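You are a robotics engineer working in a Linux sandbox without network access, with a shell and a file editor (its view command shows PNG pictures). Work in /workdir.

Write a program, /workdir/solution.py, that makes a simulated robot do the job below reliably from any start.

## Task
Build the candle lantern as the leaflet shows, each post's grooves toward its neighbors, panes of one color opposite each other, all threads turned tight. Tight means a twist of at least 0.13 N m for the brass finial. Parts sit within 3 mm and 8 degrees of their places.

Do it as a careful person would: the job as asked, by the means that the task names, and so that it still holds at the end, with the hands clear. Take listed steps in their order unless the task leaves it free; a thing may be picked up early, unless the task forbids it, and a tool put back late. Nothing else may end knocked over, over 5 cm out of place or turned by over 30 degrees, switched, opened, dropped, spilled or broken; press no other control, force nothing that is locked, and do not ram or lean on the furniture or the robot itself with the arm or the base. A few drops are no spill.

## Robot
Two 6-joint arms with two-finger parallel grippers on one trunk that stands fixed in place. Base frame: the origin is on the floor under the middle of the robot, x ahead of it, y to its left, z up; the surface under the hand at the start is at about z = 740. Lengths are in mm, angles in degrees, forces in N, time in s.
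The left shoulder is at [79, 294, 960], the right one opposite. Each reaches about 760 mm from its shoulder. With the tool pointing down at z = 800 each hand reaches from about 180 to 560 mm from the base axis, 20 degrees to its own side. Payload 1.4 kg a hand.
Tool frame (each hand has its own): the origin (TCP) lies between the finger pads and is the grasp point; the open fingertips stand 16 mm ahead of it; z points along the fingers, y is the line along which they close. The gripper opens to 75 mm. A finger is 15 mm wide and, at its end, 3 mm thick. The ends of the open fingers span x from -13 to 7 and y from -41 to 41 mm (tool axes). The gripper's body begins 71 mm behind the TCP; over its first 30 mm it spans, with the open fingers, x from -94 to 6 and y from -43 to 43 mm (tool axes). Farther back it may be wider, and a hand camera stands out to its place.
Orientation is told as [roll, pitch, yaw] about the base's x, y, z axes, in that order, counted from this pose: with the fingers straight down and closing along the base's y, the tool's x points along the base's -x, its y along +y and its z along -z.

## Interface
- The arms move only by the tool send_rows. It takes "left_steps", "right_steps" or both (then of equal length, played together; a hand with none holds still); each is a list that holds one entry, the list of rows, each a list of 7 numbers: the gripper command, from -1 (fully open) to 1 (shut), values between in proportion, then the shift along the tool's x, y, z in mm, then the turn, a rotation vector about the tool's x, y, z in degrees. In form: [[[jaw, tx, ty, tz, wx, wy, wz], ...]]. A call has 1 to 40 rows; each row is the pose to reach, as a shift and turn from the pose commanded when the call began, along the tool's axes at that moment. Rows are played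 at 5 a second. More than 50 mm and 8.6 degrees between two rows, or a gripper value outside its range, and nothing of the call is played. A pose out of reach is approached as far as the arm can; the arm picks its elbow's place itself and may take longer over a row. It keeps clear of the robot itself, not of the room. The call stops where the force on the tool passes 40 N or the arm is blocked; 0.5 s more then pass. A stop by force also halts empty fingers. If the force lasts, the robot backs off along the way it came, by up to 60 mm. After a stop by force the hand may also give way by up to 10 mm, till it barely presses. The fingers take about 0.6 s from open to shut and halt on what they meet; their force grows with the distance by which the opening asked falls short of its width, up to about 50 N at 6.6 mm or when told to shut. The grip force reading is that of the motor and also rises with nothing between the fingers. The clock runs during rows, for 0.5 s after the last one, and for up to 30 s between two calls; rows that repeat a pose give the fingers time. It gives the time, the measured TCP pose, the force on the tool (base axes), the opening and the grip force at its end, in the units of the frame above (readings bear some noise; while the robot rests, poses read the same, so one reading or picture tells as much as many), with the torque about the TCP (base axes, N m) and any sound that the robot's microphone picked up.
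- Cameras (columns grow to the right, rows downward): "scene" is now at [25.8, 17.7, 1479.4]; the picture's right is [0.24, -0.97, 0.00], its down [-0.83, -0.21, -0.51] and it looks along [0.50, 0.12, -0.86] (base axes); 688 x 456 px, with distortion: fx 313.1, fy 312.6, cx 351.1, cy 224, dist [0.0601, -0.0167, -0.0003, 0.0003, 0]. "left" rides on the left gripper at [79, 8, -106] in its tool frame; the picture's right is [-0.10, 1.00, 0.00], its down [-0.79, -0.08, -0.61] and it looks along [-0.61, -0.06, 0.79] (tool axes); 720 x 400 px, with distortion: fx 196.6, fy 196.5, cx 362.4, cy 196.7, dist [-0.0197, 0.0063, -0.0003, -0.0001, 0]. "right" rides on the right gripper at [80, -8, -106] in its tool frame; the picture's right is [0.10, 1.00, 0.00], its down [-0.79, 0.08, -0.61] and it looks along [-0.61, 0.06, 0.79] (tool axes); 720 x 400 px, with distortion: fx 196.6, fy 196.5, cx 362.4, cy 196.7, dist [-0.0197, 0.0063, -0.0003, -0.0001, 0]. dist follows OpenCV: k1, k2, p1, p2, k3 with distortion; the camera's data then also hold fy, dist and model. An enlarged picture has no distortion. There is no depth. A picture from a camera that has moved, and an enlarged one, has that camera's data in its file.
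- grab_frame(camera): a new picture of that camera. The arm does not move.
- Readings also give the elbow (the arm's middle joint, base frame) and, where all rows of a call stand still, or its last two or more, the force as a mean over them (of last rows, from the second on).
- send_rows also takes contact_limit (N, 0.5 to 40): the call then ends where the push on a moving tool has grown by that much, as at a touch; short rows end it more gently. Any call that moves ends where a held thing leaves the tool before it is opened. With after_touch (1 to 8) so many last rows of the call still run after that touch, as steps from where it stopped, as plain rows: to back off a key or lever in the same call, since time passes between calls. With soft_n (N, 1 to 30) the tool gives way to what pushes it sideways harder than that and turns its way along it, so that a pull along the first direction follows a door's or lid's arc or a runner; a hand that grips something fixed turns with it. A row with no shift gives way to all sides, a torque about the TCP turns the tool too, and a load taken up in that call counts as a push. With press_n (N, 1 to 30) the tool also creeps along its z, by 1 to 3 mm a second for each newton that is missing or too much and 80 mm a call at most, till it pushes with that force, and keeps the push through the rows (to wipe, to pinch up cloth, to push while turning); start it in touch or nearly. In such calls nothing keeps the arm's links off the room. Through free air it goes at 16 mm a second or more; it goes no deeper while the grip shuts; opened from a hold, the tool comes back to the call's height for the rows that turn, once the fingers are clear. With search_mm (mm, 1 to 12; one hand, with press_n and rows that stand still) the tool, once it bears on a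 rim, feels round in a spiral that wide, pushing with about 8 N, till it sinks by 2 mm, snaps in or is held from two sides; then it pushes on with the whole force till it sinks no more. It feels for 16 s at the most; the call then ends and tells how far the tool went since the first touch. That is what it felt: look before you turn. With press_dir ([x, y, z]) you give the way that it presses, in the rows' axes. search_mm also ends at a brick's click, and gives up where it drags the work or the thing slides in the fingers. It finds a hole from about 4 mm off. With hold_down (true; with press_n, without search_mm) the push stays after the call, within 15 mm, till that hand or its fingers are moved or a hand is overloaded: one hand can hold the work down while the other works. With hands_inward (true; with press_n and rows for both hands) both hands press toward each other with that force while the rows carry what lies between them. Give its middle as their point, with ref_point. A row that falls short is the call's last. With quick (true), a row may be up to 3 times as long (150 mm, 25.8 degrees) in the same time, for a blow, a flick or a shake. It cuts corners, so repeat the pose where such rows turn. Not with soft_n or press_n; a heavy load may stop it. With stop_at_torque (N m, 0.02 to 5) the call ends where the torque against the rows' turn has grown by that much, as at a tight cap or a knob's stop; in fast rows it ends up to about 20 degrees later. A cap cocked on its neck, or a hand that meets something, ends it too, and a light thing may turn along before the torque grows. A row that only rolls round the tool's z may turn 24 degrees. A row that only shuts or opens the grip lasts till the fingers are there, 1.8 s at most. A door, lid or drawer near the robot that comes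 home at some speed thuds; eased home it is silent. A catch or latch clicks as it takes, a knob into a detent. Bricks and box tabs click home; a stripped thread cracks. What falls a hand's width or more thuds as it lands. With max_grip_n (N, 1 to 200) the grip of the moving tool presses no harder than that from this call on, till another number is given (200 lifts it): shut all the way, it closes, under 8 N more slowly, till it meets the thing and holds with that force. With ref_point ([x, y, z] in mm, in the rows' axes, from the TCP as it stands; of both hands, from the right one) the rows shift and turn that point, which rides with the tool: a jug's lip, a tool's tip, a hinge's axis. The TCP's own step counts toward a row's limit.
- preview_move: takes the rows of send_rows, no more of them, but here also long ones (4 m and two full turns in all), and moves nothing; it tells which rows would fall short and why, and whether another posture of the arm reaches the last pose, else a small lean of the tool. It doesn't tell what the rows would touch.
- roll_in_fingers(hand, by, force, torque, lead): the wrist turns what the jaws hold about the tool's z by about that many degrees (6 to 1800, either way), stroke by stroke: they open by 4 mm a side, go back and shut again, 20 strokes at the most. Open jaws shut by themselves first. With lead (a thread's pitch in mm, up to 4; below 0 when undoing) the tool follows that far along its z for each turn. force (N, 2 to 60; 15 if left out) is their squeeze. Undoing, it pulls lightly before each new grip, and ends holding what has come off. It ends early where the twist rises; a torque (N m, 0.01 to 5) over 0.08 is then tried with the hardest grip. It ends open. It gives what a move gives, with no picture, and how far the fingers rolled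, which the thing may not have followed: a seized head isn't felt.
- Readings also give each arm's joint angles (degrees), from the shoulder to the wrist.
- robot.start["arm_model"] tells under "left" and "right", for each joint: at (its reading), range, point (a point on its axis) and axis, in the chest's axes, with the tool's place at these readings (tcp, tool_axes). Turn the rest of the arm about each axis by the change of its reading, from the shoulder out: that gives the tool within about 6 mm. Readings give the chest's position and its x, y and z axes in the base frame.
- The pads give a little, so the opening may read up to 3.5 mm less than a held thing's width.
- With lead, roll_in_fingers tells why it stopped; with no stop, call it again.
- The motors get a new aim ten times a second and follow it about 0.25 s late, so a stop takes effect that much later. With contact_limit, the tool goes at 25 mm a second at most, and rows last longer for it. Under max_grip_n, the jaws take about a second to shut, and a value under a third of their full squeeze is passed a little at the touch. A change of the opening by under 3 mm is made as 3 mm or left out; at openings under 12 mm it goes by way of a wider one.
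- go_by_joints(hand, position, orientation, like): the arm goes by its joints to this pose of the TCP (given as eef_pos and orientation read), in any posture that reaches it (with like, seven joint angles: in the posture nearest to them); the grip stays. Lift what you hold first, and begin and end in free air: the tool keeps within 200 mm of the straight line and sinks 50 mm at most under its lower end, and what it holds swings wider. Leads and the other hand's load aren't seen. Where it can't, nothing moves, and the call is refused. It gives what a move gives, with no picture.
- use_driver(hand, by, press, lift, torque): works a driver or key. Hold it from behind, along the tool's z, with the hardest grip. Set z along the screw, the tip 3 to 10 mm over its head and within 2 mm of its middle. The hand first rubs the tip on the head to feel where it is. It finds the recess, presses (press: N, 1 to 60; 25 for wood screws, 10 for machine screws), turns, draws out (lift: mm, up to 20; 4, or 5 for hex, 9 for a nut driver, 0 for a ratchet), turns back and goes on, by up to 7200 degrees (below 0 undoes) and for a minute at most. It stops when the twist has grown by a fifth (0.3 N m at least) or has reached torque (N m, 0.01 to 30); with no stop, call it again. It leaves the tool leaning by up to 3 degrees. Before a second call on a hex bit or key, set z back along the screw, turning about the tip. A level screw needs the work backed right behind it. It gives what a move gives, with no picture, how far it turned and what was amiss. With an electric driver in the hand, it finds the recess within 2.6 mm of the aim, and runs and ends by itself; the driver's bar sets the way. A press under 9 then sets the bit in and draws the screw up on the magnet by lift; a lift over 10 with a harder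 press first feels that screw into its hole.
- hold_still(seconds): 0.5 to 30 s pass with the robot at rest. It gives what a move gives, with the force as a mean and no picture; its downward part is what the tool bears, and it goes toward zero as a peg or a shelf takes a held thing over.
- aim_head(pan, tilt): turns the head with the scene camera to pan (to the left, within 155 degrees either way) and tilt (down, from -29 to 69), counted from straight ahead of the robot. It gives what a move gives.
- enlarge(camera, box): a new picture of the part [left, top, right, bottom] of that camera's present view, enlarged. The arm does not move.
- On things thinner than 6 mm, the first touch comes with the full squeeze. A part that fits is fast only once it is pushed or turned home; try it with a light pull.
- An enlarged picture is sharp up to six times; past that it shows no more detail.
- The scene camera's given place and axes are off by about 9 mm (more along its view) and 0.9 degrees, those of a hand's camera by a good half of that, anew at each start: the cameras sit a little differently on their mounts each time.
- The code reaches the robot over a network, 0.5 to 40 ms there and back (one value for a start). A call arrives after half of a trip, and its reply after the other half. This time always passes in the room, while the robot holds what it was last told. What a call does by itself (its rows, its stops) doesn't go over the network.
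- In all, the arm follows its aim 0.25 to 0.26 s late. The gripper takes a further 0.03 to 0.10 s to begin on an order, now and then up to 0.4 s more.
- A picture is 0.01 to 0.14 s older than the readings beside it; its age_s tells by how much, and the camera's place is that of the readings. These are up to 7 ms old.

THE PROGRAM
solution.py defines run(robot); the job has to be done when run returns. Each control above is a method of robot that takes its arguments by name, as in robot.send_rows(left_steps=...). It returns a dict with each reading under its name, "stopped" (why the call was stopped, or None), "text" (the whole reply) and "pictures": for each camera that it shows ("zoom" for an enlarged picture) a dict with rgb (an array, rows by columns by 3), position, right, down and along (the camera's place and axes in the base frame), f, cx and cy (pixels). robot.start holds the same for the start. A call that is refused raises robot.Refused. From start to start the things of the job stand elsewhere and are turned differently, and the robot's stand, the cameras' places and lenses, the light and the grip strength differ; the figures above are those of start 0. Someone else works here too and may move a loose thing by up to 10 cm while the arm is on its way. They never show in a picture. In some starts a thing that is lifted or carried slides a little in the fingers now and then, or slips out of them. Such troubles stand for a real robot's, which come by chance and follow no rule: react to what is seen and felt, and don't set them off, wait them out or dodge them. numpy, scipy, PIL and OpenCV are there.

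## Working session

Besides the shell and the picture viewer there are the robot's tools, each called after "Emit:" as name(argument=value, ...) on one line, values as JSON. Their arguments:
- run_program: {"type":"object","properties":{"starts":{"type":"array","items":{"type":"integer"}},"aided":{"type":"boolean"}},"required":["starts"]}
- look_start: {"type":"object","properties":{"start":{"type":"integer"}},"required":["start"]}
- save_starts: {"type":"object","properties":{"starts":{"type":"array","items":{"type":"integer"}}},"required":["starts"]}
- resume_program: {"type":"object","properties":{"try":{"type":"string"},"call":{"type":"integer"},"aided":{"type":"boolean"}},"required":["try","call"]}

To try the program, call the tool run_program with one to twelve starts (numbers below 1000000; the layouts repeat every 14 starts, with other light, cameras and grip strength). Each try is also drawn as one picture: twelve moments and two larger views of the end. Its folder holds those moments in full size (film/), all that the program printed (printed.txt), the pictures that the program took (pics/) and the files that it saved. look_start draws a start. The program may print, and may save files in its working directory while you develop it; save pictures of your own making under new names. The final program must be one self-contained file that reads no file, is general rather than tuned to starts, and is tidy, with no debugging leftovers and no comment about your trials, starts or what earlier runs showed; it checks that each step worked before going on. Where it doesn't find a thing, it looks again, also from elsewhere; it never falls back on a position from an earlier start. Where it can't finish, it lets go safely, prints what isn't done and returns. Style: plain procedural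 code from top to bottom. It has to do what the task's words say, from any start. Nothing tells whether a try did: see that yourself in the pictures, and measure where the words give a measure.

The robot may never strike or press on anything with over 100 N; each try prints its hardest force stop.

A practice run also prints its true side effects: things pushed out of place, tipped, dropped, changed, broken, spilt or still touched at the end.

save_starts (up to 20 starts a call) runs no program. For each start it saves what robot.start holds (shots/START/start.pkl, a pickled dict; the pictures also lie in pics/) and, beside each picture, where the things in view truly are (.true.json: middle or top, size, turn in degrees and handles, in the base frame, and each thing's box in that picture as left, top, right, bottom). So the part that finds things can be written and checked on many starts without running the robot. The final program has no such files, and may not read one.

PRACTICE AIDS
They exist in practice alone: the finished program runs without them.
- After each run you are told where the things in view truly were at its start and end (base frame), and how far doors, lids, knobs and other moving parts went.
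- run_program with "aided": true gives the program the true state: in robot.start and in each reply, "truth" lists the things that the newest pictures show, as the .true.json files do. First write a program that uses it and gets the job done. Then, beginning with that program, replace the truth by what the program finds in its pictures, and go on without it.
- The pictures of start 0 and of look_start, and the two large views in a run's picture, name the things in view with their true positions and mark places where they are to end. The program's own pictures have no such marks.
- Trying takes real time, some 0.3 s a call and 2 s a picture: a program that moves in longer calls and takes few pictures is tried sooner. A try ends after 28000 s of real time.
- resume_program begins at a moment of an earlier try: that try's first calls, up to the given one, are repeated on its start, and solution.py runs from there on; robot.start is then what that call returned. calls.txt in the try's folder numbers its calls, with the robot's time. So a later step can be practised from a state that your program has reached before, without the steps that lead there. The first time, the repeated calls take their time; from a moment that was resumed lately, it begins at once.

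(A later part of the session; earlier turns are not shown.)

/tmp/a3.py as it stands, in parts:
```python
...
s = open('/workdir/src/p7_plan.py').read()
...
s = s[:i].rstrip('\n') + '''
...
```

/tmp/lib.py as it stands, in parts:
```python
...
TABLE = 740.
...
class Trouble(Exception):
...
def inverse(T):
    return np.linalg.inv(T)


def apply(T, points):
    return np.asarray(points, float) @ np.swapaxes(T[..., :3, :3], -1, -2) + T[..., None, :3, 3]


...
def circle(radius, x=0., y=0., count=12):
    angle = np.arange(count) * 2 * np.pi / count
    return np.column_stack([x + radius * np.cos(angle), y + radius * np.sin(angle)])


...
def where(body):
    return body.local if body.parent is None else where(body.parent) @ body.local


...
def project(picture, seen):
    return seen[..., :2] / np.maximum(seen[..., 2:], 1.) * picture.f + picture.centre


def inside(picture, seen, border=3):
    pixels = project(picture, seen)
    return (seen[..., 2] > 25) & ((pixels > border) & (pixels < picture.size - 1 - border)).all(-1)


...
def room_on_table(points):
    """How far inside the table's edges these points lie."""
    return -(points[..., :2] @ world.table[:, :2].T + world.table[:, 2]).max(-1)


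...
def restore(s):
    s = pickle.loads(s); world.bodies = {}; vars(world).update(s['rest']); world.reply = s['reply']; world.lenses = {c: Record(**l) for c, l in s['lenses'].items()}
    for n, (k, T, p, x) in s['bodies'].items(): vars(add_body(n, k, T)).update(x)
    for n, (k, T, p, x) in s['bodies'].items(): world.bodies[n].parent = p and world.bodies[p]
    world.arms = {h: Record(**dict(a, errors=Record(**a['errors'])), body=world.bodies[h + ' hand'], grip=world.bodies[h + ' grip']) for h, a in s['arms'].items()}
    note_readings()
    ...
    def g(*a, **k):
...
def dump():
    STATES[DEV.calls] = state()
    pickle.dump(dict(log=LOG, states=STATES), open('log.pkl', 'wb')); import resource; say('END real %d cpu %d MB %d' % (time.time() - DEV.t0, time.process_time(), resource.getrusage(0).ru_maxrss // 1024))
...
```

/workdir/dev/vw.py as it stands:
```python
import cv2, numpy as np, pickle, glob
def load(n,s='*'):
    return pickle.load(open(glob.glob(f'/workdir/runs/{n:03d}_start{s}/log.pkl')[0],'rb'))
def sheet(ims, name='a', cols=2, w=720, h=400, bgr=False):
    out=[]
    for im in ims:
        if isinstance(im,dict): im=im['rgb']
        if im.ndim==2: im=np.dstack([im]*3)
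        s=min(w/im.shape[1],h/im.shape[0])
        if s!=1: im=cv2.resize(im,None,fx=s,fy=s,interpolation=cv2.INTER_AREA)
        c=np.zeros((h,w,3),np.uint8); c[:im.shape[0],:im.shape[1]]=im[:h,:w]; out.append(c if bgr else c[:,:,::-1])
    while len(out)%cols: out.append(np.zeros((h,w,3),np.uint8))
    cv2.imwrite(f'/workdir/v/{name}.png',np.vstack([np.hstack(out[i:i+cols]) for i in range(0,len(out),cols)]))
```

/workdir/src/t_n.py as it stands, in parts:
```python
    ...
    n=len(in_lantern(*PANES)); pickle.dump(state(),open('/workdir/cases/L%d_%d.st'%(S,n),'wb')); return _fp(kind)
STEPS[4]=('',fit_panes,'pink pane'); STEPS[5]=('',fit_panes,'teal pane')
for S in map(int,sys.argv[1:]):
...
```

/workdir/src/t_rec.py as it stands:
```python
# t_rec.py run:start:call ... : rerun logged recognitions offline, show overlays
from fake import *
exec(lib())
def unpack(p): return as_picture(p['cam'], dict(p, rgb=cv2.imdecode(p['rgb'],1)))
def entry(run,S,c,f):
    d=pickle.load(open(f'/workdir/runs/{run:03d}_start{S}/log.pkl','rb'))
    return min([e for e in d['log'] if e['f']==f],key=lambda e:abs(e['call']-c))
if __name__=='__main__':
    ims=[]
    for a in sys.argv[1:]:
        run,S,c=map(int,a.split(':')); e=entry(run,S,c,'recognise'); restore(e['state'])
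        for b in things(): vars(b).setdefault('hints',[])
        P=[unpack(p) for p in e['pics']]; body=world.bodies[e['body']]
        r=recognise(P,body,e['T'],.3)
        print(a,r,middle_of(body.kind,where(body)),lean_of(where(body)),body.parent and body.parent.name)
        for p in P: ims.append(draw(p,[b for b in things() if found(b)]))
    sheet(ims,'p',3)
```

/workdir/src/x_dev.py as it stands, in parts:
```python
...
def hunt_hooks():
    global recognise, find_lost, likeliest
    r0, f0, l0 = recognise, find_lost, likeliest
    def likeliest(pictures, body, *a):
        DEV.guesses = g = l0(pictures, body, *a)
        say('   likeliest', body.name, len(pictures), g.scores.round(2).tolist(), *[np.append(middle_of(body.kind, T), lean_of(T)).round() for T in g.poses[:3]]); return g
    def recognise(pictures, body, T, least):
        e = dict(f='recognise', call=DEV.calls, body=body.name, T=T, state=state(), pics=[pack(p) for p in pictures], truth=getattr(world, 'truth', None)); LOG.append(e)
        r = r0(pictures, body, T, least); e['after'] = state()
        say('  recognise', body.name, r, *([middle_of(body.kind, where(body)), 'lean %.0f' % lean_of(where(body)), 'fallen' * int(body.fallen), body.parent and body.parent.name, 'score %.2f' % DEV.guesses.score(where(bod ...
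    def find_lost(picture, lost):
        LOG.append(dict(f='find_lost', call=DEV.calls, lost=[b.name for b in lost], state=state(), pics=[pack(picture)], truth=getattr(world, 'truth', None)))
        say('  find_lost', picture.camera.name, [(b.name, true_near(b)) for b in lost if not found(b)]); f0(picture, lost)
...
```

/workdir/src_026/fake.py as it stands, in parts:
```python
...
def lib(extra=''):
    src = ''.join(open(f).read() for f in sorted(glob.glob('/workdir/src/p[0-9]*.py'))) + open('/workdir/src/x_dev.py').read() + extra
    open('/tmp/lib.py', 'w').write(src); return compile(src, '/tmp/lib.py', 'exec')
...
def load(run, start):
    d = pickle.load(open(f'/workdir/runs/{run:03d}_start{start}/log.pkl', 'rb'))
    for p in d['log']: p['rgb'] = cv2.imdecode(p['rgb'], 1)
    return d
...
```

```bash
cd /workdir/src; cat p8x_push.py p8y_pane.py
```

```text
# ---------------------------------------------------------------- pushing parts that cannot be gripped

FINGERTIPS = at_height(rectangle(5.5, 2.8, -.5), 16)
PUSHING = (tool(np.zeros(3), ALL_ROUND[::2, None, None], np.arange(0., 61, 15)[:, None])
           @ pose(axes=about(AHEAD, np.array([0., 20, -20])))).reshape(-1, 4, 4)
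SKIM = 1.3


def floor_room(bodies):
    """A map of how far each square mm of the table is from these bodies; negative within them."""
    taken = (relief(bodies) > TABLE).astype(np.uint8)
    return cv2.distanceTransform(1 - taken, cv2.DIST_L2, 3) - cv2.distanceTransform(taken, cv2.DIST_L2, 3)


def awkwardness(points):
    """A cost for places on the table that are hard to reach, or near its edge."""
    beyond = np.maximum(np.abs(distance_to_arms(points) - 380) - 130, 0) + np.maximum(250 - points[..., 0], 0)
    return beyond / 40 + np.maximum(45 - room_on_table(points), 0) / 5


def plan_push(body, points):
    """The best hand and its poses for leading the shut fingertips through these points; None if there is no way."""
    tips = apply(PUSHING, FINGERTIPS)
    lowest = tips[..., 2:] < tips[..., 2:].min(1, keepdims=True) + .5
    paths = pose(points - ((tips * lowest).sum(1) / lowest.sum(1))[:, None]) @ PUSHING[:, None]
    hover, best = max(top_of(host_of(body)) - points[0, 2], 20) + 30, None
    whole = np.concatenate([raised(paths[:, :1], hover * np.array([1, .6, .3, 0])), paths[:, :0:-2], raised(paths[:, -1:], hover * np.array([.5, 1]))], 1)
    for hand in SIDE:
        mover, before, after = hand_bulk(hand, 0), surroundings(hand, [], []), surroundings(hand, [body], [])
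        costs = strain(hand, whole) + (180 - lean_of(PUSHING)) / 30
        for g in np.argsort(costs)[:60]:
            if costs[g] >= (best.cost if best else np.inf):
                break
            joints = joints_for(hand, raised(whole[g], 3))
            gap = min(clearance(hand, joints[:4], mover, before, 10).min(), clearance(hand, joints[4:], mover, after, 10).min())
            if gap > 2 and costs[g] + (10 - gap) / 5 < (best.cost if best else np.inf):
                best = Record(hand=hand, path=paths[g], hover=hover, on_table=points[0, 2] < TABLE + 3, cost=costs[g] + (10 - gap) / 5)
    return best


def touch_down(hand, body, T):
    """Lowers the fingertips from above until they touch the table, which they should in the pose T. Gives the error."""
    slide_to(hand, raised(T, 35))
    if feel_way(hand, raised(T, 8), 5, 6) > 3 or feel_way(hand, raised(T, -6), 1.5, 3) > 9.5:
        raise Trouble('something is in the way of the fingers at the %s' % body.name, body)
    return hand_pose(hand)[2, 3] - T[2, 3]


def push(body, plan, move):
    """Pushes a part with the shut fingertips, by which it should make this move, and looks where it has got to."""
    hand, planned = plan.hand, middle_of(body.kind, where(body))
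    park(OTHER[hand])
    set_jaws(hand, 0, max_grip_n=20)
    travel(hand, joints_for(hand, raised(plan.path[0], plan.hover)))
    look(hand, body)
    path = pose(middle_of(body.kind, where(body)) - planned) @ plan.path
    if plan.on_table:
        path = raised(path, touch_down(hand, body, raised(path[0], -SKIM)))
    else:
        reach_down(hand, body, path[0], plan.hover)
    stopped = play(hand, joints_for(hand, np.concatenate([path[:1]] + [between(a, b, 5) for a, b in zip(path, path[1:])])), contact_limit=8)
    slide_to(hand, pose(3 * unit((path[-2] - path[-1])[:3, 3])) @ aim_of(hand))
    slide_to(hand, raised(aim_of(hand), plan.hover), 10)
    body.local = move @ body.local
    if lies_flat(body) and not stopped:
        with suppress(Trouble):
            return look(hand, body)
    lose(body)
    if not inspect(body, body.last):
        raise Trouble('the %s is not where it was pushed' % body.name)


def nudge(body):
    """Pushes a part straight out into the open, off whatever it lies on. Gives whether there was a way."""
    others, options = standing_but([body]), []
    heights, room = relief(others), floor_room(others)
    skin, middle, steps = skin_points([body]), middle_of(body.kind, where(body)), np.arange(0., 160, 5)
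    for way in about(UP, ALL_ROUND) @ AHEAD:
        moved = skin + steps[:, None, None] * way
        clashes = (moved[..., 2] < on_map(heights, moved) - 4).sum(1)
        costs = steps / 120 + awkwardness(middle + steps[:, None] * way) + (40 - np.clip(on_map(room, moved).min(1), -25, 40)) / 12
        costs += 100 * (np.maximum.accumulate(clashes) > clashes[0] + 2) + 100 * (steps < 25)
        rolling = body.fallen * (body.kind in ROUND) * (1 - abs(where(body)[:3, 2] @ way))
        distance, across = steps[costs.argmin()], np.cross(UP, way)
        for aside in np.linspace(-.7, .7, 5) * np.abs((skin - middle) @ across).max():
            strip = skin[np.abs((skin - middle) @ across - aside) < 5]
            if costs.min() < 100 and len(strip):
                points = middle + aside * across + way * (((strip - middle) @ way).min() + np.linspace(-13, distance - 4, 9)[:, None])
                points[:, 2] = max(on_map(heights, points).max() + SKIM, strip[:, 2].min() - 4)
                if points[0, 2] < strip[:, 2].max() - 3:
                    options.append((costs.min() + abs(aside) / 25 + rolling + world.random.uniform(), points, pose(distance * way)))
    for _, points, move in sorted(options, key=lambda option: option[0])[:40]:
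        plan = plan_push(body, points)
        if plan:
            push(body, plan, move)
            return True
    return False


# ---------------------------------------------------------------- raising a pane that lies flat
# Such a pane is too wide for the fingers. It is pushed to a side of the lantern and tipped up against that.
# Points on the table are complex numbers here, and so are turns.

WALLS = np.concatenate([QUARTERS @ pose((x, 70, 0)) for x in (-30, 0, 30)])
PANE_RIM = line_points(rim(rectangle(44.5, PANE_HEIGHT / 2), 0), 14)[0] @ (1, 1j, 0)
PANE_RIM = np.append(PANE_RIM, rectangle(44.5, PANE_HEIGHT / 2) @ (1, 1j))


def edge_pushes():
    """How a pane shifts and turns, step by step, when it is pushed at points of its edge, and the way of the fingertips."""
    points = np.append(np.linspace(-34, 34, 5) - .5j * PANE_HEIGHT, np.linspace(-49j, 49j, 5) - 44.5)
    points, inward = np.append(points, -points).repeat(3)[:, None], np.repeat([1j, 1, -1j, -1], 15)[:, None]
    ways = inward * np.exp(1j * np.radians(np.tile((-12, 0, 12), 20)))[:, None]
    rates, steps = (points.conj() * ways).imag / np.abs(PANE_RIM).max() ** 2, np.arange(12., 109, 12)
    shifts, turns = np.cumsum(12 * ways * np.exp(1j * rates * (steps - 6)), 1), np.exp(1j * rates * steps)
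    return Record(shifts=shifts, turns=turns, tips=np.hstack([points - 13 * inward, points - 4 * inward, shifts + turns * (points - 4 * inward)]))


EDGE_PUSHES = edge_pushes()


def as_points(numbers, height=0.):
    return np.stack([numbers.real, numbers.imag, np.full(np.shape(numbers), TABLE + height)], -1)


def as_numbers(T):
    """The middle of a pane that lies in the pose T, and the direction of its width."""
    return middle_of(PANES[0], T) @ (1, 1j, 0), T[:3, 2] @ (-1j, 1, 0)


def tipping(wall, axes, angles, press):
    """Poses of the shut hand, turned as axes, that tip a pane up against a wall. They aim too near the wall by press."""
    tips, angles = FINGERTIPS @ axes.T, np.radians(angles)
    tip = tips[(tips @ (LEFT + UP)).argmin()]
    height, reach = tip[2] - tips[:, 2].min() + .8, PANE_HEIGHT - 1 - 2.5 * np.sin(angles)
    points = np.column_stack([0 * angles, reach * np.cos(angles) + (5 - height) * np.sin(angles) - press,
                              reach * np.sin(angles) + height * np.cos(angles)])
    return wall @ pose(points - tip, axes)


def tipping_plans(ignore):
    """For each place at the lantern where a pane can be tipped up, the best hand and how that is turned."""
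    turns = [(about(AHEAD, -14) @ tool(np.zeros(3), yaw + aside, tilt)[:3, :3], abs(aside) / 40 + tilt / 40)
             for yaw in (0, 180) for aside in (0, 25, -25) for tilt in (0, 15, 30, 45)]
    plans, room = {}, floor_room(standing_but(ignore))
    for hand in SIDE:
        mover, around = hand_bulk(hand, 0), surroundings(hand, ignore, [])
        for k, wall in enumerate(where(world.bodies['base']) @ WALLS):
            middle, turn = as_numbers(wall @ pose((0, PANE_HEIGHT / 2 + 12, 0)) @ FLAT)
            if on_map(room, as_points(middle + turn * PANE_RIM)).min() < 2 or room_on_table(as_points(middle + 75j * turn)) < 3:
                continue
            for axes, cost in turns:
                path = tipping(wall, axes, np.linspace(0, 90, 7), 0)
                path = np.concatenate([raised(pose(28 * wall[:3, 1]) @ path[0], np.array([50, 3])), path[1:], raised(path[-1:], 40)])
                cost += strain(hand, path)
                if cost < (plans[k].cost if k in plans else np.inf):
                    gap = clearance(hand, joints_for(hand, path), mover, around, 12).min()
                    cost += (12 - gap) ** 2 / 100 if gap > 1 else np.inf
                    if cost < (plans[k].cost if k in plans else np.inf):
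                        plans[k] = Record(hand=hand, axes=axes, wall=WALLS[k], middle=middle, turn=turn, cost=cost)
    return list(plans.values())


def misfit(plan, middle, turn):
    """How far a pane lies from where it can be tipped up, along the wall, across it and in its turn; up to 1 will do."""
    shift = (middle - plan.middle) / plan.turn
    return np.abs([shift.real / 18, shift.imag / 13, np.degrees(np.angle((turn / plan.turn) ** 2)) / 2 / 10])


def push_routes(pane, plans):
    """Searches for a few pushes in a row that bring a pane to a wall. Gives the first ones of such routes, best first."""
    room, (middle, turn) = floor_room(standing_but([pane])), as_numbers(where(pane))
    margin = min(on_map(room, as_points(middle + turn * PANE_RIM)).min(), 6)
    shape, totals = EDGE_PUSHES.shifts.shape, np.full(EDGE_PUSHES.shifts.size, np.inf)

    def onward(states):
        middles, turns, costs, firsts = states.T[..., None, None]
        tips = as_points(middles + turns * EDGE_PUSHES.tips)
        middles, turns = middles + turns * EDGE_PUSHES.shifts, turns * EDGE_PUSHES.turns
        gaps = on_map(room, as_points(middles[..., None] + turns[..., None] * PANE_RIM)).min(-1)
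        cramped = np.maximum(14 - on_map(room, tips), 0) + 100 * (room_on_table(tips) < 3) * (np.arange(shape[1] + 2) == 0)
        steps = .06 + np.maximum(margin - gaps, 0) / 2 + awkwardness(as_points(middles)) / 6 + cramped[..., 2:] / 8
        costs = costs + 1 + cramped[..., :1] / 2 + np.cumsum(steps + 100 * (np.abs(np.angle(EDGE_PUSHES.turns)) > .8), -1)
        firsts = np.where(firsts.real < 0, np.arange(totals.size).reshape(shape), firsts)
        states = np.stack([middles, turns, costs, firsts], -1).reshape(-1, 4)
        return states[states[:, 2].real < 25]

    states = np.array([(middle, turn, 0, -1)])
    for _ in range(6):
        states = piecewise(onward, states, 40)
        middles, turns, costs, firsts = *states.T[:2], states[:, 2].real, states[:, 3].real.astype(int)
        hopes = np.full(len(states), np.inf)
        for plan in plans:
            miss = misfit(plan, middles, turns)
            np.minimum.at(totals, firsts, np.where(miss.max(0) < .7, costs + plan.cost + miss.mean(0), np.inf))
            hopes = np.minimum(hopes, costs + plan.cost + length(miss.T) / 4)
        order = np.argsort(hopes)[:20000]
        cells = np.round([middles.real / 16, middles.imag / 16, np.angle(turns ** 2) * 3]).T[order]
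        states = states[order[np.sort(np.unique(cells, axis=0, return_index=True)[1])[:400]]]
        if np.isfinite(totals).sum() > 20:
            break
    return [np.unravel_index(k, shape) for k in np.argsort(totals)[:min(np.isfinite(totals).sum(), 25)]]


def push_toward_wall(pane, plans):
    """Gives whether there was a way."""
    middle, turn = as_numbers(where(pane))
    for kind, step in push_routes(pane, plans):
        plan = plan_push(pane, as_points(middle + turn * EDGE_PUSHES.tips[kind, :step + 3], SKIM))
        if plan:
            end = upright(as_points(middle + turn * EDGE_PUSHES.shifts[kind, step]), np.degrees(np.angle(EDGE_PUSHES.turns[kind, step])))
            push(pane, plan, end @ pose(-as_points(middle)))
            return True
    return False


def tip_up(pane, plan):
    """Pushes the far end of a pane with a fingertip: first against the wall, then up until the pane stands."""
    hand, base = plan.hand, world.bodies['base']

    def wall():
        T = where(base) @ plan.wall
        return T @ pose((middle_of(pane.kind, inverse(T) @ where(pane))[0], 0, 0))

    def behind():
        return tipping(wall(), plan.axes, [0], PANE_HEIGHT / 2 - middle_of(pane.kind, inverse(wall()) @ where(pane))[1] - 10)[0]

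    def follow(poses):
        if play(hand, joints_for(hand, raised(poses, height)), 25):
            raise Trouble('the %s cannot be tipped up' % pane.name, pane)

    park(OTHER[hand])
    set_jaws(hand, 0, max_grip_n=20)
    travel(hand, joints_for(hand, raised(behind(), 50)))
    look(hand, base)
    look(hand, pane)
    height = touch_down(hand, pane, behind()) + 1.2
    angles = np.concatenate([[0, 0, .5, 1.5], np.arange(3, 71, 2.5)])
    arc = tipping(wall(), plan.axes, angles, 13 - angles / 12)
    follow(np.concatenate([behind()[None], between(behind(), arc[0], 3), arc]))
    pane.local = wall() @ pose((0, 2.5, 0), about(AHEAD, -15))
    look(hand, base)
    follow(tipping(wall(), plan.axes, np.arange(78, 90.1, 1), 0))
    slide_to(hand, raised(aim_of(hand), 45), 3)
    pane.local = wall() @ pose((0, 3, 0))
    lose(pane)
    if not inspect(pane, pane.last) or lean_of(where(pane)) > 80:
        raise Trouble('the %s did not stand up' % pane.name)


def raise_pane(pane):
    """Takes the next step toward standing a flat pane up: clears its way, pushes it or tips it. Gives whether there was one."""
    light = [b for b in things(*ROUND, 'frame') if found(b) and b.parent is None]
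    plans, (middle, turn) = tipping_plans([pane] + light), as_numbers(where(pane))
    if not plans:
        return False
    nearest = min(plans, key=lambda plan: plan.cost + abs(plan.middle - middle) / 100)
    lane = as_points(np.append(np.linspace(middle, nearest.middle, 12), nearest.middle + 30j * nearest.turn))
    if any(length(footprint(b, where(b))[:, None, :2] - lane[:, :2]).min() < 75 and set_aside(b, lane) for b in light):
        return True
    plans = tipping_plans([pane])
    ready = [plan for plan in plans if misfit(plan, middle, turn).max() < 1]
    if ready:
        tip_up(pane, min(ready, key=lambda plan: plan.cost))
    return bool(ready or plans and push_toward_wall(pane, plans))
```

```bash
sleep 400; cat /tmp/rec_?.txt | wc -l; pgrep -f t_rec2 | wc -l; cat /tmp/rec_?.txt | sed 's/  */ /g; s/pink pane/pink/; s/teal pane/teal/; s/_start/:/' | awk '$4+0>0.27' | sort -k3,3 -k4,4n | awk '{printf "%s %s %s %s %s %s | ", $1,$2,$3,$4,$5,$6; if (NR%4==0) print ""}'
```

```text
380
2
048:98 256 candle 0.48 0.69 239 | 048:108 336 candle 0.76 0.82 130 | 048:101 240 candle 0.79 0.63 183 | 048:98 280 candle 0.85 0.60 324 | 
045:87 225 candle 0.89 0.85 221 | 050:118 209 candle 0.92 0.66 263 | 048:100 100 candle 1.04 0.54 245 | 048:107 201 candle 1.04 0.65 275 | 
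045:86 100 candle 1.07 0.61 273 | 048:98 232 candle 1.09 0.77 362 | 050:114 100 candle 1.09 0.75 320 | 050:115 237 candle 1.23 0.62 199 | 
048:97 540 cup 0.33 0.63 294 | 048:97 375 cup 0.36 0.33 54 | 048:97 251 cup 0.42 0.36 167 | 048:97 547 cup 0.42 0.33 445 | 
048:97 454 cup 0.44 0.54 345 | 048:97 361 cup 0.49 0.63 387 | 048:97 237 cup 0.51 0.66 362 | 048:97 430 cup 0.62 0.35 222 | 
048:97 485 cup 0.65 0.36 222 | 048:97 127 cup 0.71 0.34 238 | 048:97 230 cup 0.72 0.52 228 | 048:97 533 cup 0.73 0.49 229 | 
048:97 282 cup 0.85 0.40 263 | 048:97 509 cup 0.89 0.52 190 | 048:97 330 cup 0.93 0.38 320 | 048:97 354 cup 0.93 0.56 205 | 
048:97 306 cup 0.97 0.44 258 | 048:97 461 cup 0.97 0.37 248 | 048:97 165 cup 1.01 0.59 230 | 048:97 258 cup 1.04 0.49 241 | 
048:97 382 cup 1.13 0.50 246 | 048:97 561 cup 1.21 0.50 298 | 048:99 330 cup 1.24 0.57 261 | 048:97 406 cup 1.25 0.60 275 | 
048:102 230 cup 1.53 0.60 312 | 048:99 257 cup 1.54 0.55 233 | 048:99 223 cup 1.77 0.46 331 | 048:105 228 cup 2.10 0.44 355 | 
048:99 199 cup 2.12 0.50 373 | 048:99 306 cup 2.13 0.42 418 | 048:99 281 cup 2.20 0.48 387 | 050:111 175 cup 2.22 0.51 419 | 
050:114 181 cup 2.28 0.80 419 | 048:104 167 cup 2.30 0.60 313 | 048:101 233 cup 2.35 0.64 329 | 048:99 354 cup 2.35 0.62 418 | 
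050:111 1865 finial 0.28 0.48 154 | 050:111 1867 finial 0.28 0.52 160 | 050:111 2160 finial 0.28 0.58 151 | 050:111 896 finial 0.28 0.39 137 | 
050:111 974 finial 0.28 0.36 147 | 050:119 100 finial 0.28 0.39 236 | 050:111 1147 finial 0.29 0.41 118 | 050:111 1555 finial 0.29 0.40 146 | 
050:111 1642 finial 0.29 0.38 138 | 050:111 1790 finial 0.29 0.45 140 | 050:111 1936 finial 0.29 0.41 152 | 050:111 1180 finial 0.30 0.35 141 | 
050:111 1348 finial 0.30 0.42 141 | 050:111 1465 finial 0.30 0.41 140 | 050:111 1477 finial 0.30 0.45 140 | 050:111 1582 finial 0.30 0.38 137 | 
050:111 1888 finial 0.30 0.40 151 | 050:111 535 finial 0.30 0.49 150 | 050:111 582 finial 0.30 0.51 150 | 050:111 699 finial 0.30 0.46 151 | 
050:111 809 finial 0.30 0.47 147 | 050:111 982 finial 0.30 0.41 145 | 050:111 1239 finial 0.31 0.68 77 | 050:111 892 finial 0.31 0.49 148 | 
050:111 1139 finial 0.32 0.49 148 | 050:111 1506 finial 0.32 0.34 129 | 050:111 1841 finial 0.32 0.43 144 | 050:111 1905 finial 0.32 0.46 151 | 
050:111 2100 finial 0.32 0.53 76 | 050:111 562 finial 0.32 0.41 138 | 050:111 710 finial 0.32 0.46 147 | 050:111 779 finial 0.32 0.50 115 | 
050:111 2023 finial 0.33 0.64 75 | 050:111 2038 finial 0.33 0.48 149 | 050:111 2052 finial 0.33 0.41 143 | 050:111 869 finial 0.33 0.39 141 | 
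050:111 1716 finial 0.34 0.47 155 | 050:111 1852 finial 0.34 0.60 73 | 050:111 1940 finial 0.34 0.49 151 | 050:111 2113 finial 0.34 0.55 148 | 
050:111 567 finial 0.34 0.59 86 | 050:111 1143 finial 0.35 0.41 142 | 050:111 1461 finial 0.35 0.34 121 | 050:111 1544 finial 0.35 0.30 136 | 
050:111 1583 finial 0.35 0.58 78 | 050:111 1843 finial 0.35 0.46 144 | 050:111 1245 finial 0.36 0.40 139 | 050:111 1587 finial 0.36 0.54 149 | 
050:111 1977 finial 0.36 0.58 76 | 050:111 2091 finial 0.36 0.54 149 | 050:111 1696 finial 0.37 0.40 122 | 050:111 2115 finial 0.37 0.46 149 | 
050:111 1065 finial 0.38 0.44 149 | 050:111 1197 finial 0.38 0.43 148 | 050:111 2083 finial 0.39 0.39 148 | 050:111 766 finial 0.39 0.37 119 | 
050:111 1028 finial 0.40 0.41 118 | 050:111 2021 finial 0.40 0.47 66 | 050:111 2190 finial 0.40 0.58 86 | 050:111 781 finial 0.40 0.49 148 | 
050:111 1718 finial 0.41 0.50 134 | 050:111 2171 finial 0.41 0.45 148 | 050:111 1124 finial 0.42 0.43 118 | 050:111 1837 finial 0.42 0.60 141 | 
050:111 1869 finial 0.42 0.57 146 | 050:111 1976 finial 0.43 0.52 155 | 050:111 2175 finial 0.43 0.57 150 | 050:111 1363 finial 0.44 0.31 118 | 
050:111 1967 finial 0.44 0.54 72 | 050:111 1986 finial 0.44 0.47 136 | 050:111 2124 finial 0.44 0.51 149 | 050:111 2162 finial 0.44 0.60 158 | 
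050:111 881 finial 0.45 0.60 86 | 050:111 2087 finial 0.46 0.46 141 | 050:111 566 finial 0.47 0.36 117 | 050:111 1314 finial 0.49 0.38 119 | 
050:111 858 finial 0.51 0.42 151 | 050:111 1054 finial 0.54 0.57 72 | 050:111 1990 finial 0.54 0.37 120 | 050:111 2022 finial 0.58 0.65 63 | 
050:111 1295 finial 0.62 0.41 151 | 050:111 1596 finial 0.63 0.56 72 | 050:111 1188 finial 0.64 0.44 150 | 050:111 1906 finial 0.67 0.60 68 | 
050:111 1272 finial 0.68 0.47 79 | 050:111 1806 finial 0.75 0.55 78 | 045:87 955 finial 1.02 0.52 145 | 050:109 1064 finial 1.10 0.35 145 | 
045:91 143 finial 1.24 0.57 146 | 048:105 145 finial 1.24 0.41 148 | 045:96 696 finial 1.28 0.50 198 | 045:93 697 finial 1.29 0.62 144 | 
050:109 148 finial 1.31 0.68 199 | 050:119 158 finial 1.32 0.55 148 | 045:87 934 finial 1.55 0.60 186 | 050:109 1000 finial 1.78 0.64 224 | 
045:89 1438 finial 1.80 0.64 221 | 045:87 978 finial 1.84 0.67 213 | 045:87 1013 finial 1.96 0.58 274 | 048:101 145 finial 1.96 0.59 224 | 
048:97 158 finial 1.97 0.70 222 | 048:102 167 frame 1.71 0.77 623 | 048:102 127 frame 1.73 0.77 754 | 050:109 824 frame 2.02 0.87 652 | 
048:99 118 frame 2.19 0.73 821 | 045:85 125 frame 2.38 0.95 888 | 048:98 128 frame 2.39 0.91 856 | 050:109 798 frame 2.48 0.86 824 | 
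050:119 594 pink 0.29 0.44 529 | 050:114 576 pink 0.47 0.57 253 | 050:119 580 pink 0.73 0.34 304 | 050:110 674 pink 0.87 0.89 397 | 
050:114 583 pink 0.97 0.78 426 | 050:113 561 pink 1.70 0.79 458 | 050:118 505 post 0.30 0.35 493 | 045:94 264 post 0.48 0.50 587 | 
045:94 257 post 0.51 0.56 622 | 045:94 271 post 0.52 0.68 531 | 050:118 450 post 0.52 0.67 639 | 050:118 489 post 0.54 0.80 634 | 
050:118 655 post 0.56 0.69 255 | 050:118 1254 post 0.59 0.70 586 | 050:118 539 post 0.62 0.77 561 | 050:118 357 post 0.63 0.66 613 | 
050:118 851 post 0.65 0.43 805 | 050:118 1261 post 0.67 0.41 669 | 050:118 844 post 0.70 0.79 623 | 045:94 250 post 0.73 0.51 446 | 
050:115 490 post 0.78 0.69 676 | 050:114 485 post 0.83 0.72 603 | 050:117 359 post 0.84 0.45 544 | 050:118 295 post 0.90 0.56 570 | 
050:118 331 post 0.91 0.94 630 | 050:118 681 post 0.91 0.80 480 | 045:94 286 post 0.92 0.72 689 | 045:85 367 post 1.08 0.58 885 | 
050:118 814 post 1.11 0.47 937 | 050:113 413 post 1.24 0.85 702 | 050:113 461 post 1.41 0.62 860 | 050:113 437 post 1.46 0.80 694 | 
050:117 320 post 1.86 0.84 814 | 045:85 341 post 1.99 0.62 1095 | 
```

```bash
cd /workdir/src; while pgrep -f t_rec2.py >/dev/null; do sleep 5; done; cat > t_rec3.py <<'E'
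from fake import *
R=sum((pickle.load(open(f'/tmp/rec_{p}.pkl','rb')) for p in (0,1)),[])
import sys
sel=eval(sys.argv[1]); ims=[]
for o in sorted([o for o in R if sel(o)],key=lambda o:-o['score'])[:int(sys.argv[2])]:
    for k,im in enumerate((o['ims']+[np.zeros((200,360,3),np.uint8)]*2)[:3]):
        im=im.copy()
        if k==0: cv2.putText(im,'%s %d %.2f %.2f'%(o['run'][2:].replace('_start',':'),o['call'],o['score'],o['share']),(4,16),0,.55,(255,0,0),2)
        ims.append(im)
sheet(ims,'p',6,w=300,h=167)
E
python3 t_rec3.py "lambda o: o['kind']=='post' and .25<o['score']<.86" 20
```

```text
(no output)
```

View /workdir/v/p.png

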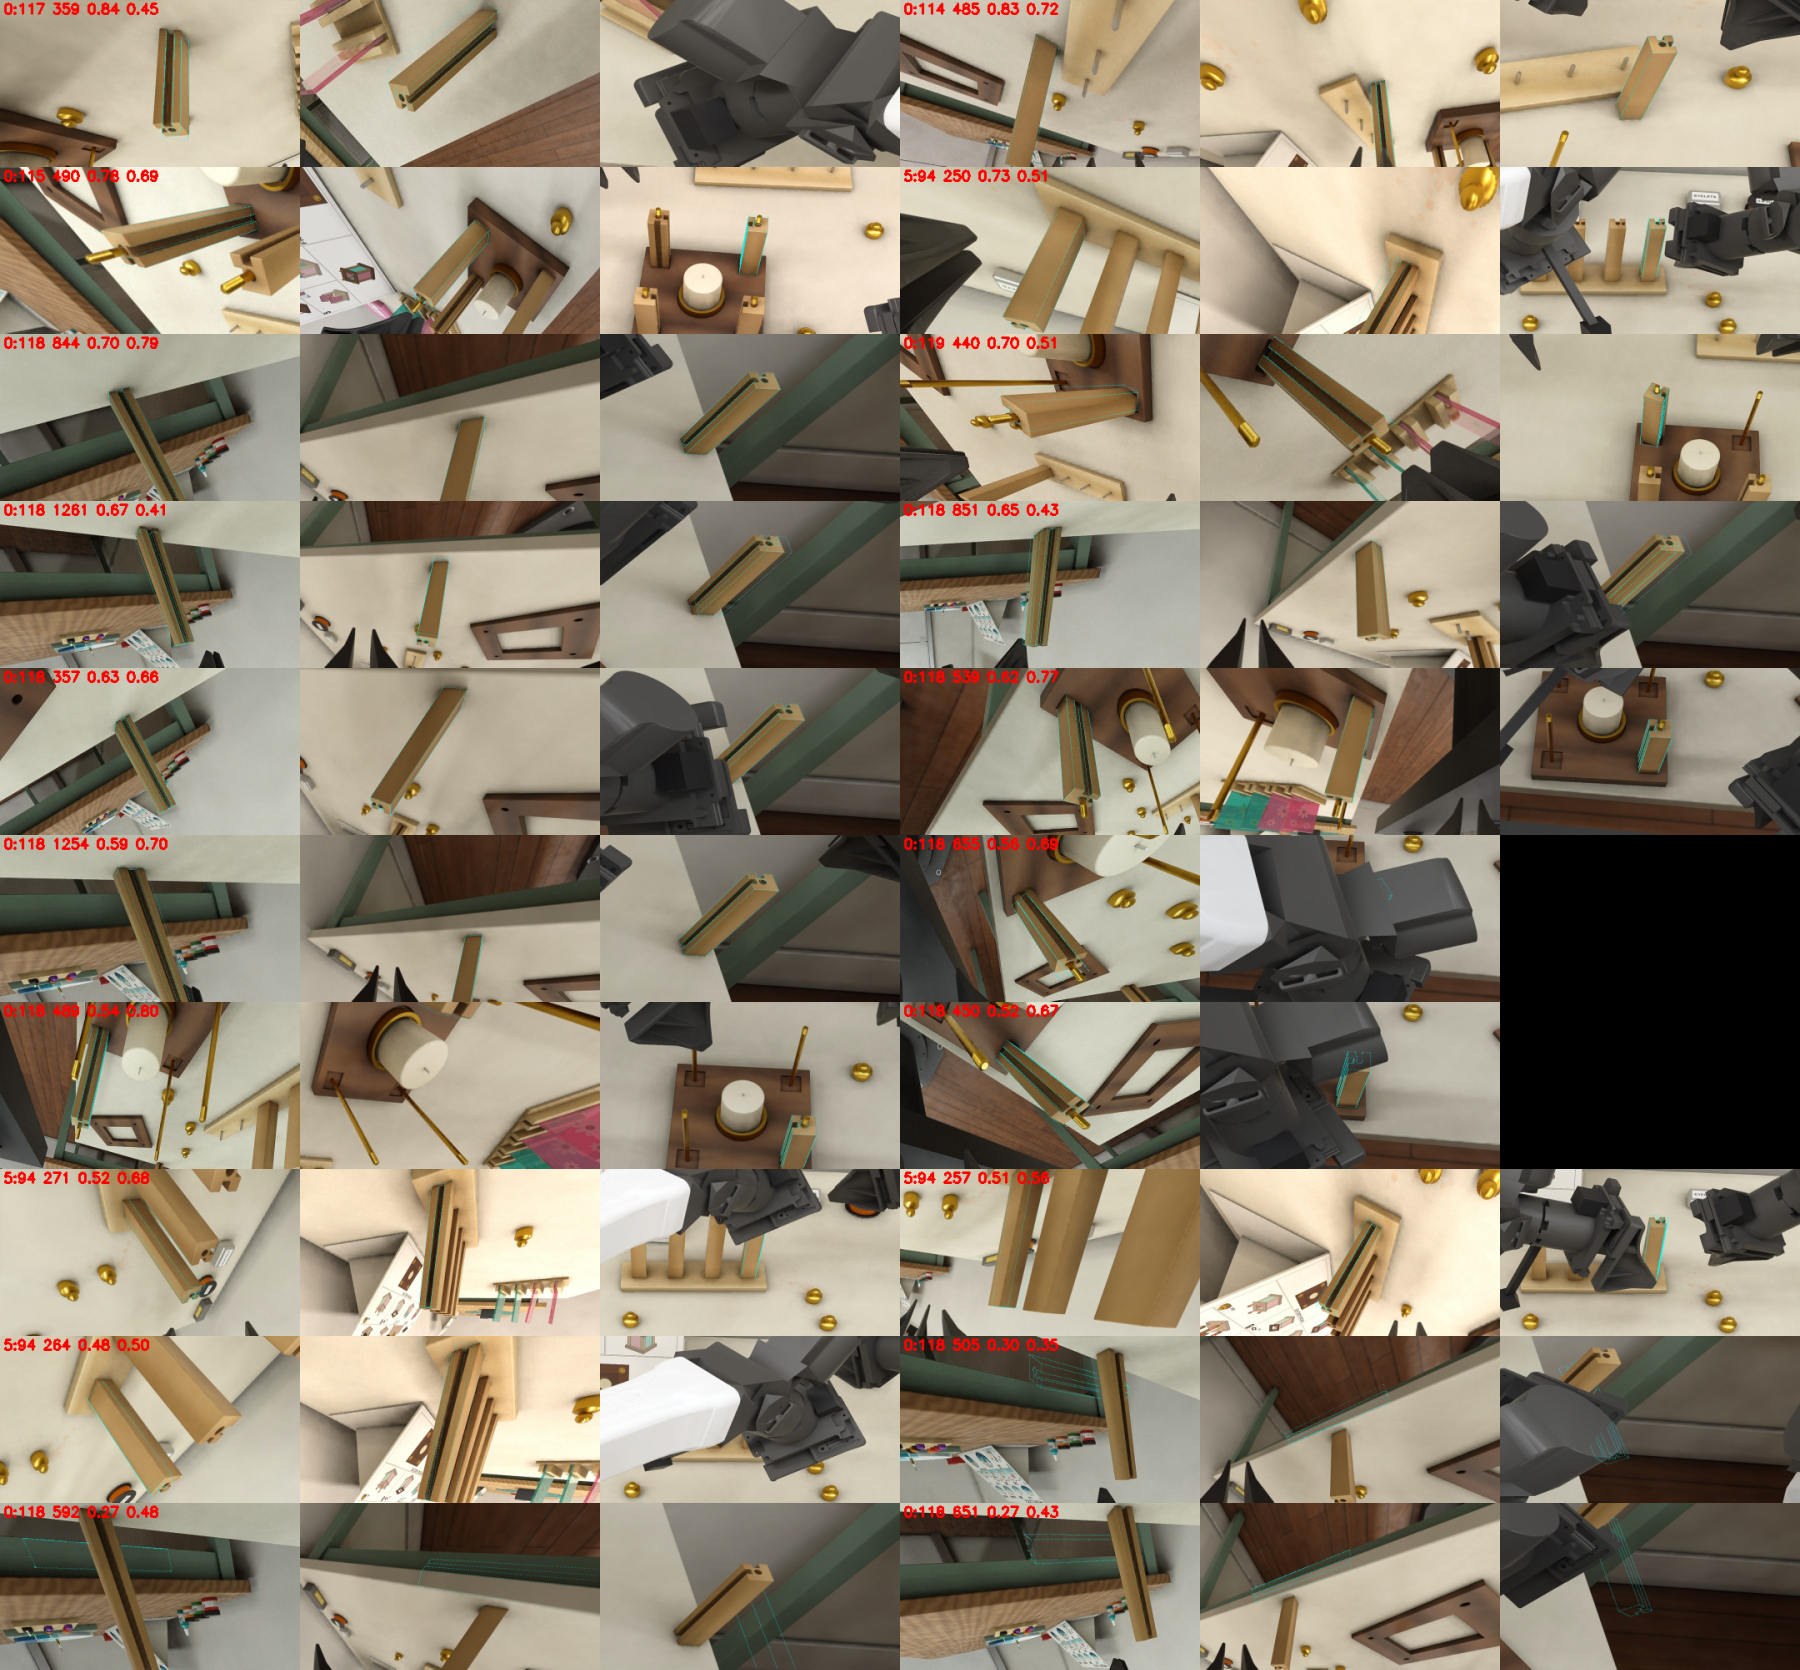

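```bash
cd /workdir/src; python3 t_rec3.py "lambda o: o['kind'] in ('finial','pink pane','teal pane') and .42<o['score']<.8 and o['call']%2==0 or o['kind']=='candle' and o['score']<.7" 16; cat > t_tab.py <<'E'
from fake import *
exec(lib())
for d in sorted(glob.glob('/workdir/runs/050_*/log.pkl')+glob.glob('/workdir/runs/045_*/log.pkl'),key=lambda d:int(d.split('start')[1][:-8])%14):
    S=pickle.load(open(d,'rb'))['states']; restore(S[min(S)]); g=np.stack(np.meshgrid(np.arange(100.,1000,5),np.arange(-700.,800,5),0),-1).reshape(-1,3); m=room_on_table(g)>0; n=int(d.split('start')[1][:-8])
    print(n%14,n,*['x%d:[%d %d]'%(x,g[m&(g[:,0]==x),1].min(initial=999),g[m&(g[:,0]==x),1].max(initial=-999)) for x in (260,400,550,700)],'y0:',g[m&(g[:,1]==0),0].min(),g[m&(g[:,1]==0),0].max())
E
python3 t_tab.py
```

```text
0 112 x260:[-475 690] x400:[-520 690] x550:[-565 690] x700:[-605 690] y0: 240.0 890.0
1 113 x260:[-415 690] x400:[-470 690] x550:[-535 690] x700:[-595 690] y0: 185.0 890.0
1 85 x260:[-415 690] x400:[-470 690] x550:[-530 690] x700:[-590 690] y0: 195.0 890.0
2 114 x260:[-600 690] x400:[-605 690] x550:[-615 690] x700:[-615 690] y0: 230.0 890.0
2 86 x260:[-580 690] x400:[-590 690] x550:[-605 690] x700:[-615 690] y0: 240.0 890.0
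3 115 x260:[-455 690] x400:[-500 690] x550:[-550 690] x700:[-600 690] y0: 235.0 890.0
3 87 x260:[-450 690] x400:[-500 690] x550:[-550 690] x700:[-600 690] y0: 230.0 890.0
4 116 x260:[-520 690] x400:[-550 690] x550:[-585 690] x700:[-615 690] y0: 230.0 890.0
4 88 x260:[-515 690] x400:[-550 690] x550:[-585 690] x700:[-615 690] y0: 215.0 890.0
5 117 x260:[-525 675] x400:[-555 690] x550:[-585 690] x700:[-615 690] y0: 225.0 890.0
5 89 x260:[-515 690] x400:[-550 690] x550:[-585 690] x700:[-615 690] y0: 210.0 890.0
6 118 x260:[-470 590] x400:[-515 690] x550:[-560 690] x700:[-605 690] y0: 245.0 890.0
6 90 x260:[-470 690] x400:[-510 690] x550:[-560 690] x700:[-605 690] y0: 230.0 890.0
7 119 x260:[-560 690] x400:[-580 690] x550:[-600 690] x700:[-615 690] y0: 230.0 890.0
7 91 x260:[-585 585] x400:[-595 690] x550:[-605 690] x700:[-615 690] y0: 250.0 890.0
8 120 x260:[-600 0] x400:[-615 140] x550:[-615 290] x700:[-615 440] y0: 260.0 890.0
8 92 x260:[-600 10] x400:[-615 160] x550:[-615 315] x700:[-510 465] y0: 250.0 890.0
9 93 x260:[999 -999] x400:[-530 690] x550:[-565 690] x700:[-605 690] y0: 295.0 890.0
10 94 x260:[-475 690] x400:[-515 690] x550:[-560 690] x700:[-605 690] y0: 220.0 890.0
11 109 x260:[-600 660] x400:[-615 675] x550:[-615 685] x700:[-615 690] y0: 230.0 890.0
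11 95 x260:[-600 685] x400:[-610 690] x550:[-615 690] x700:[-615 690] y0: 230.0 890.0
12 110 x260:[999 -999] x400:[-545 690] x550:[-580 690] x700:[-615 690] y0: 270.0 890.0
12 96 x260:[999 -999] x400:[-525 690] x550:[-560 690] x700:[-600 690] y0: 285.0 890.0
13 111 x260:[-600 630] x400:[-615 655] x550:[-615 675] x700:[-615 690] y0: 220.0 890.0
```

View /workdir/v/p.png

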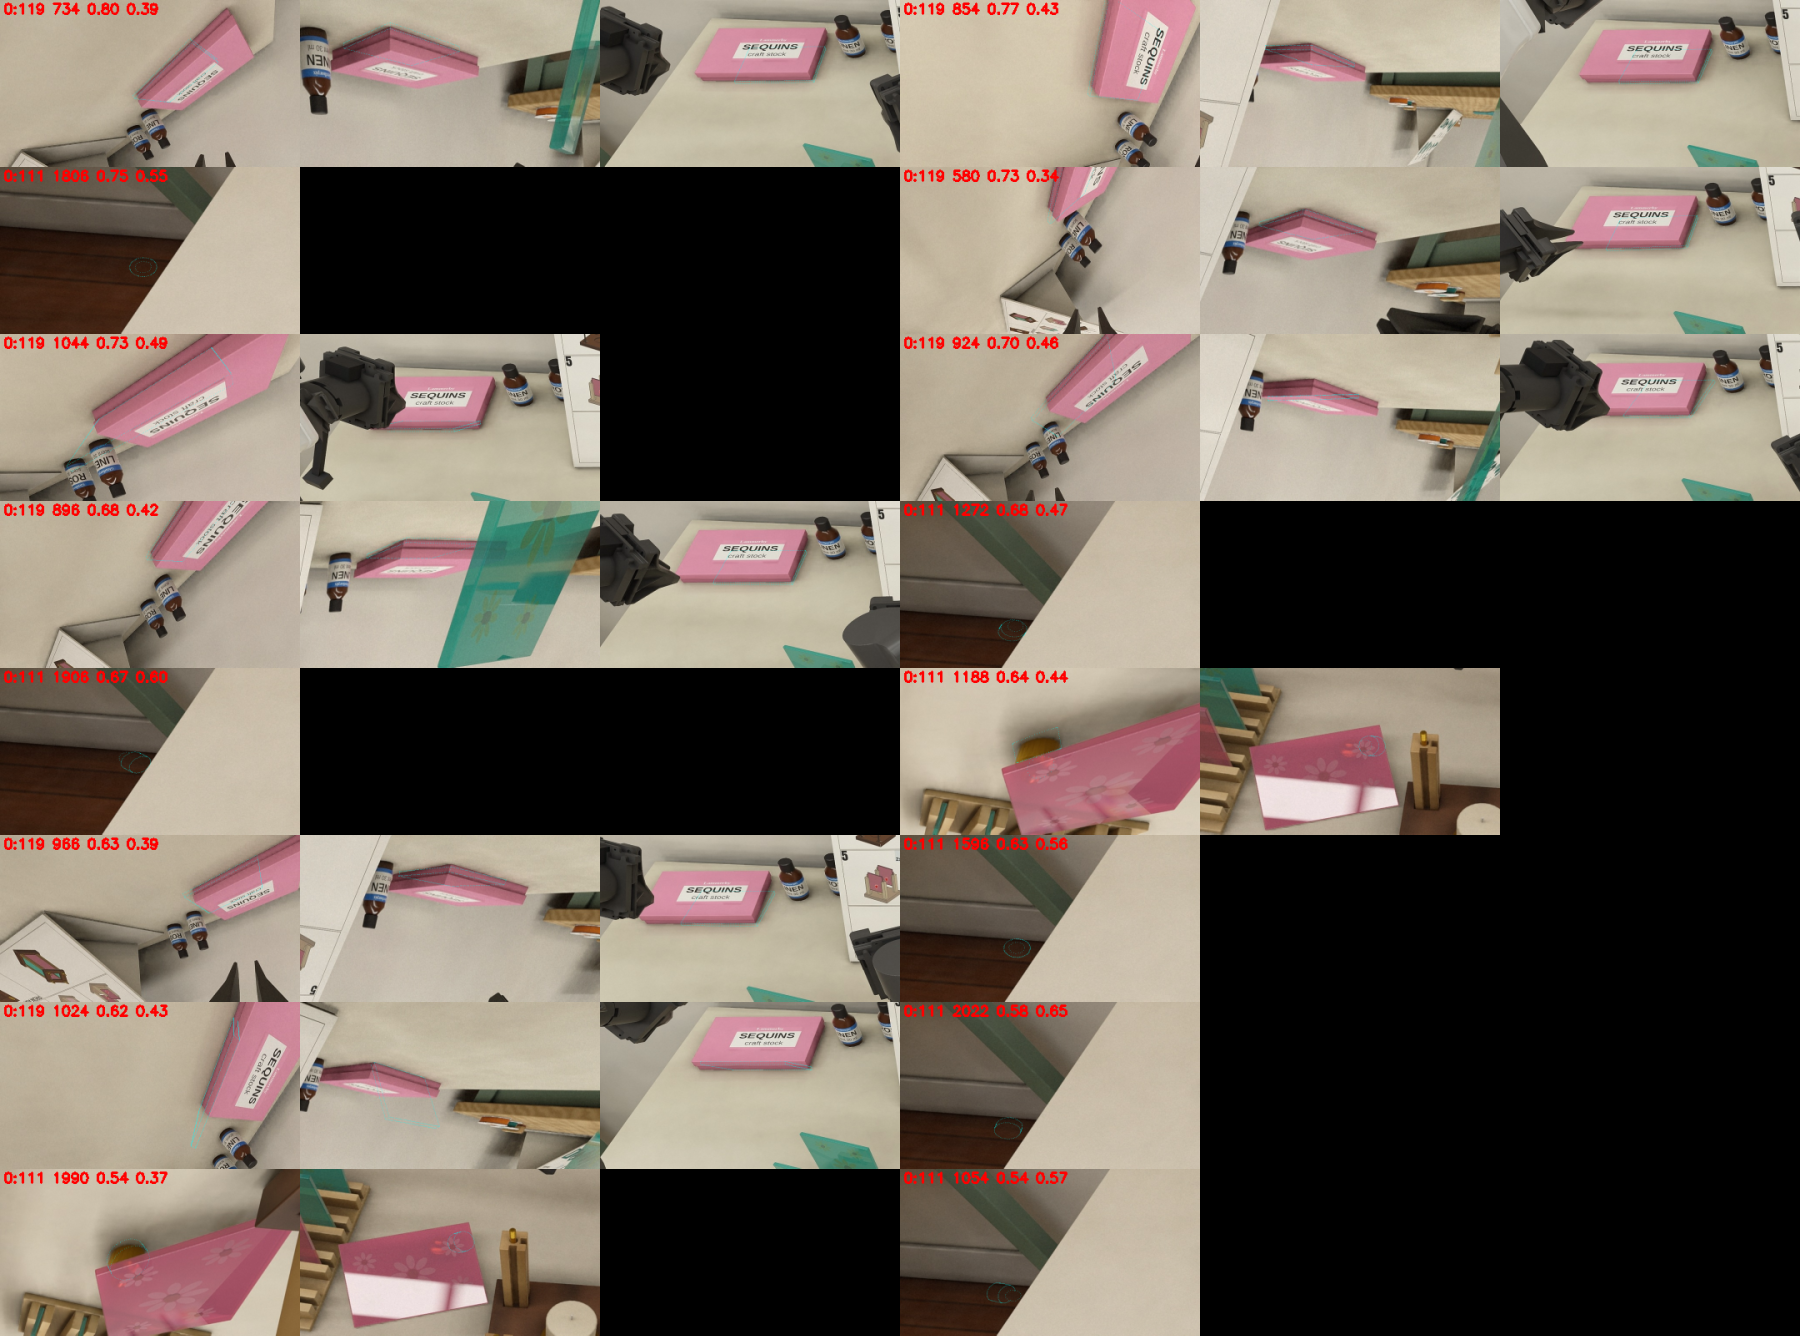

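```bash
cd /workdir/src; cat > t_tab2.py <<'E'
from t_rec import *
def overviews():
    seen={}
    for d in sorted(glob.glob('/workdir/runs/04[58]_*/log.pkl')+glob.glob('/workdir/runs/050_*/log.pkl')):
        n=int(d.split('start')[1][:-8]); L=[e for e in pickle.load(open(d,'rb'))['log'] if e['f']=='find_lost' and e['pics'][0]['cam']=='scene']
        if L: seen[n]=dict(state=L[0]['state'],pic=L[0]['pics'][0])
    return seen
if not os.path.exists('/workdir/overviews.pkl'): pickle.dump(overviews(),open('/workdir/overviews.pkl','wb'))
O=pickle.load(open('/workdir/overviews.pkl','rb'))
def outline_on(p,n):
    im=np.clip(p.rgb,0,255).astype(np.uint8).copy(); g=np.stack(np.meshgrid(np.arange(100.,1100,2),np.arange(-800.,900,2),TABLE),-1).reshape(-1,3); g=g[np.abs(room_on_table(g))<1.5]; s=apply(inverse(where(p.camera)),g); s=s[inside(p,s)]
    for x,y in project(p,s).astype(int): cv2.circle(im,(x,y),2,(255,0,0),-1)
    cv2.putText(im,'%d (%d)'%(n,n%14),(10,50),0,1.6,(0,0,255),3); return im
if __name__=='__main__':
    print(sorted(O)); ims=[]; done=set()
    for n in sorted(O,reverse=True):
        if n%14 in done: continue
        done.add(n%14); restore(O[n]['state']); p=unpack(O[n]['pic']); ims.append(outline_on(p,n))
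    sheet(ims,'p',3,w=600,h=330)
E
python3 t_tab2.py
```

```text
[85, 86, 87, 88, 89, 91, 93, 94, 96, 97, 98, 99, 100, 101, 102, 104, 105, 107, 108, 109, 110, 111, 113, 114, 115, 116, 117, 118, 119, 120]
```

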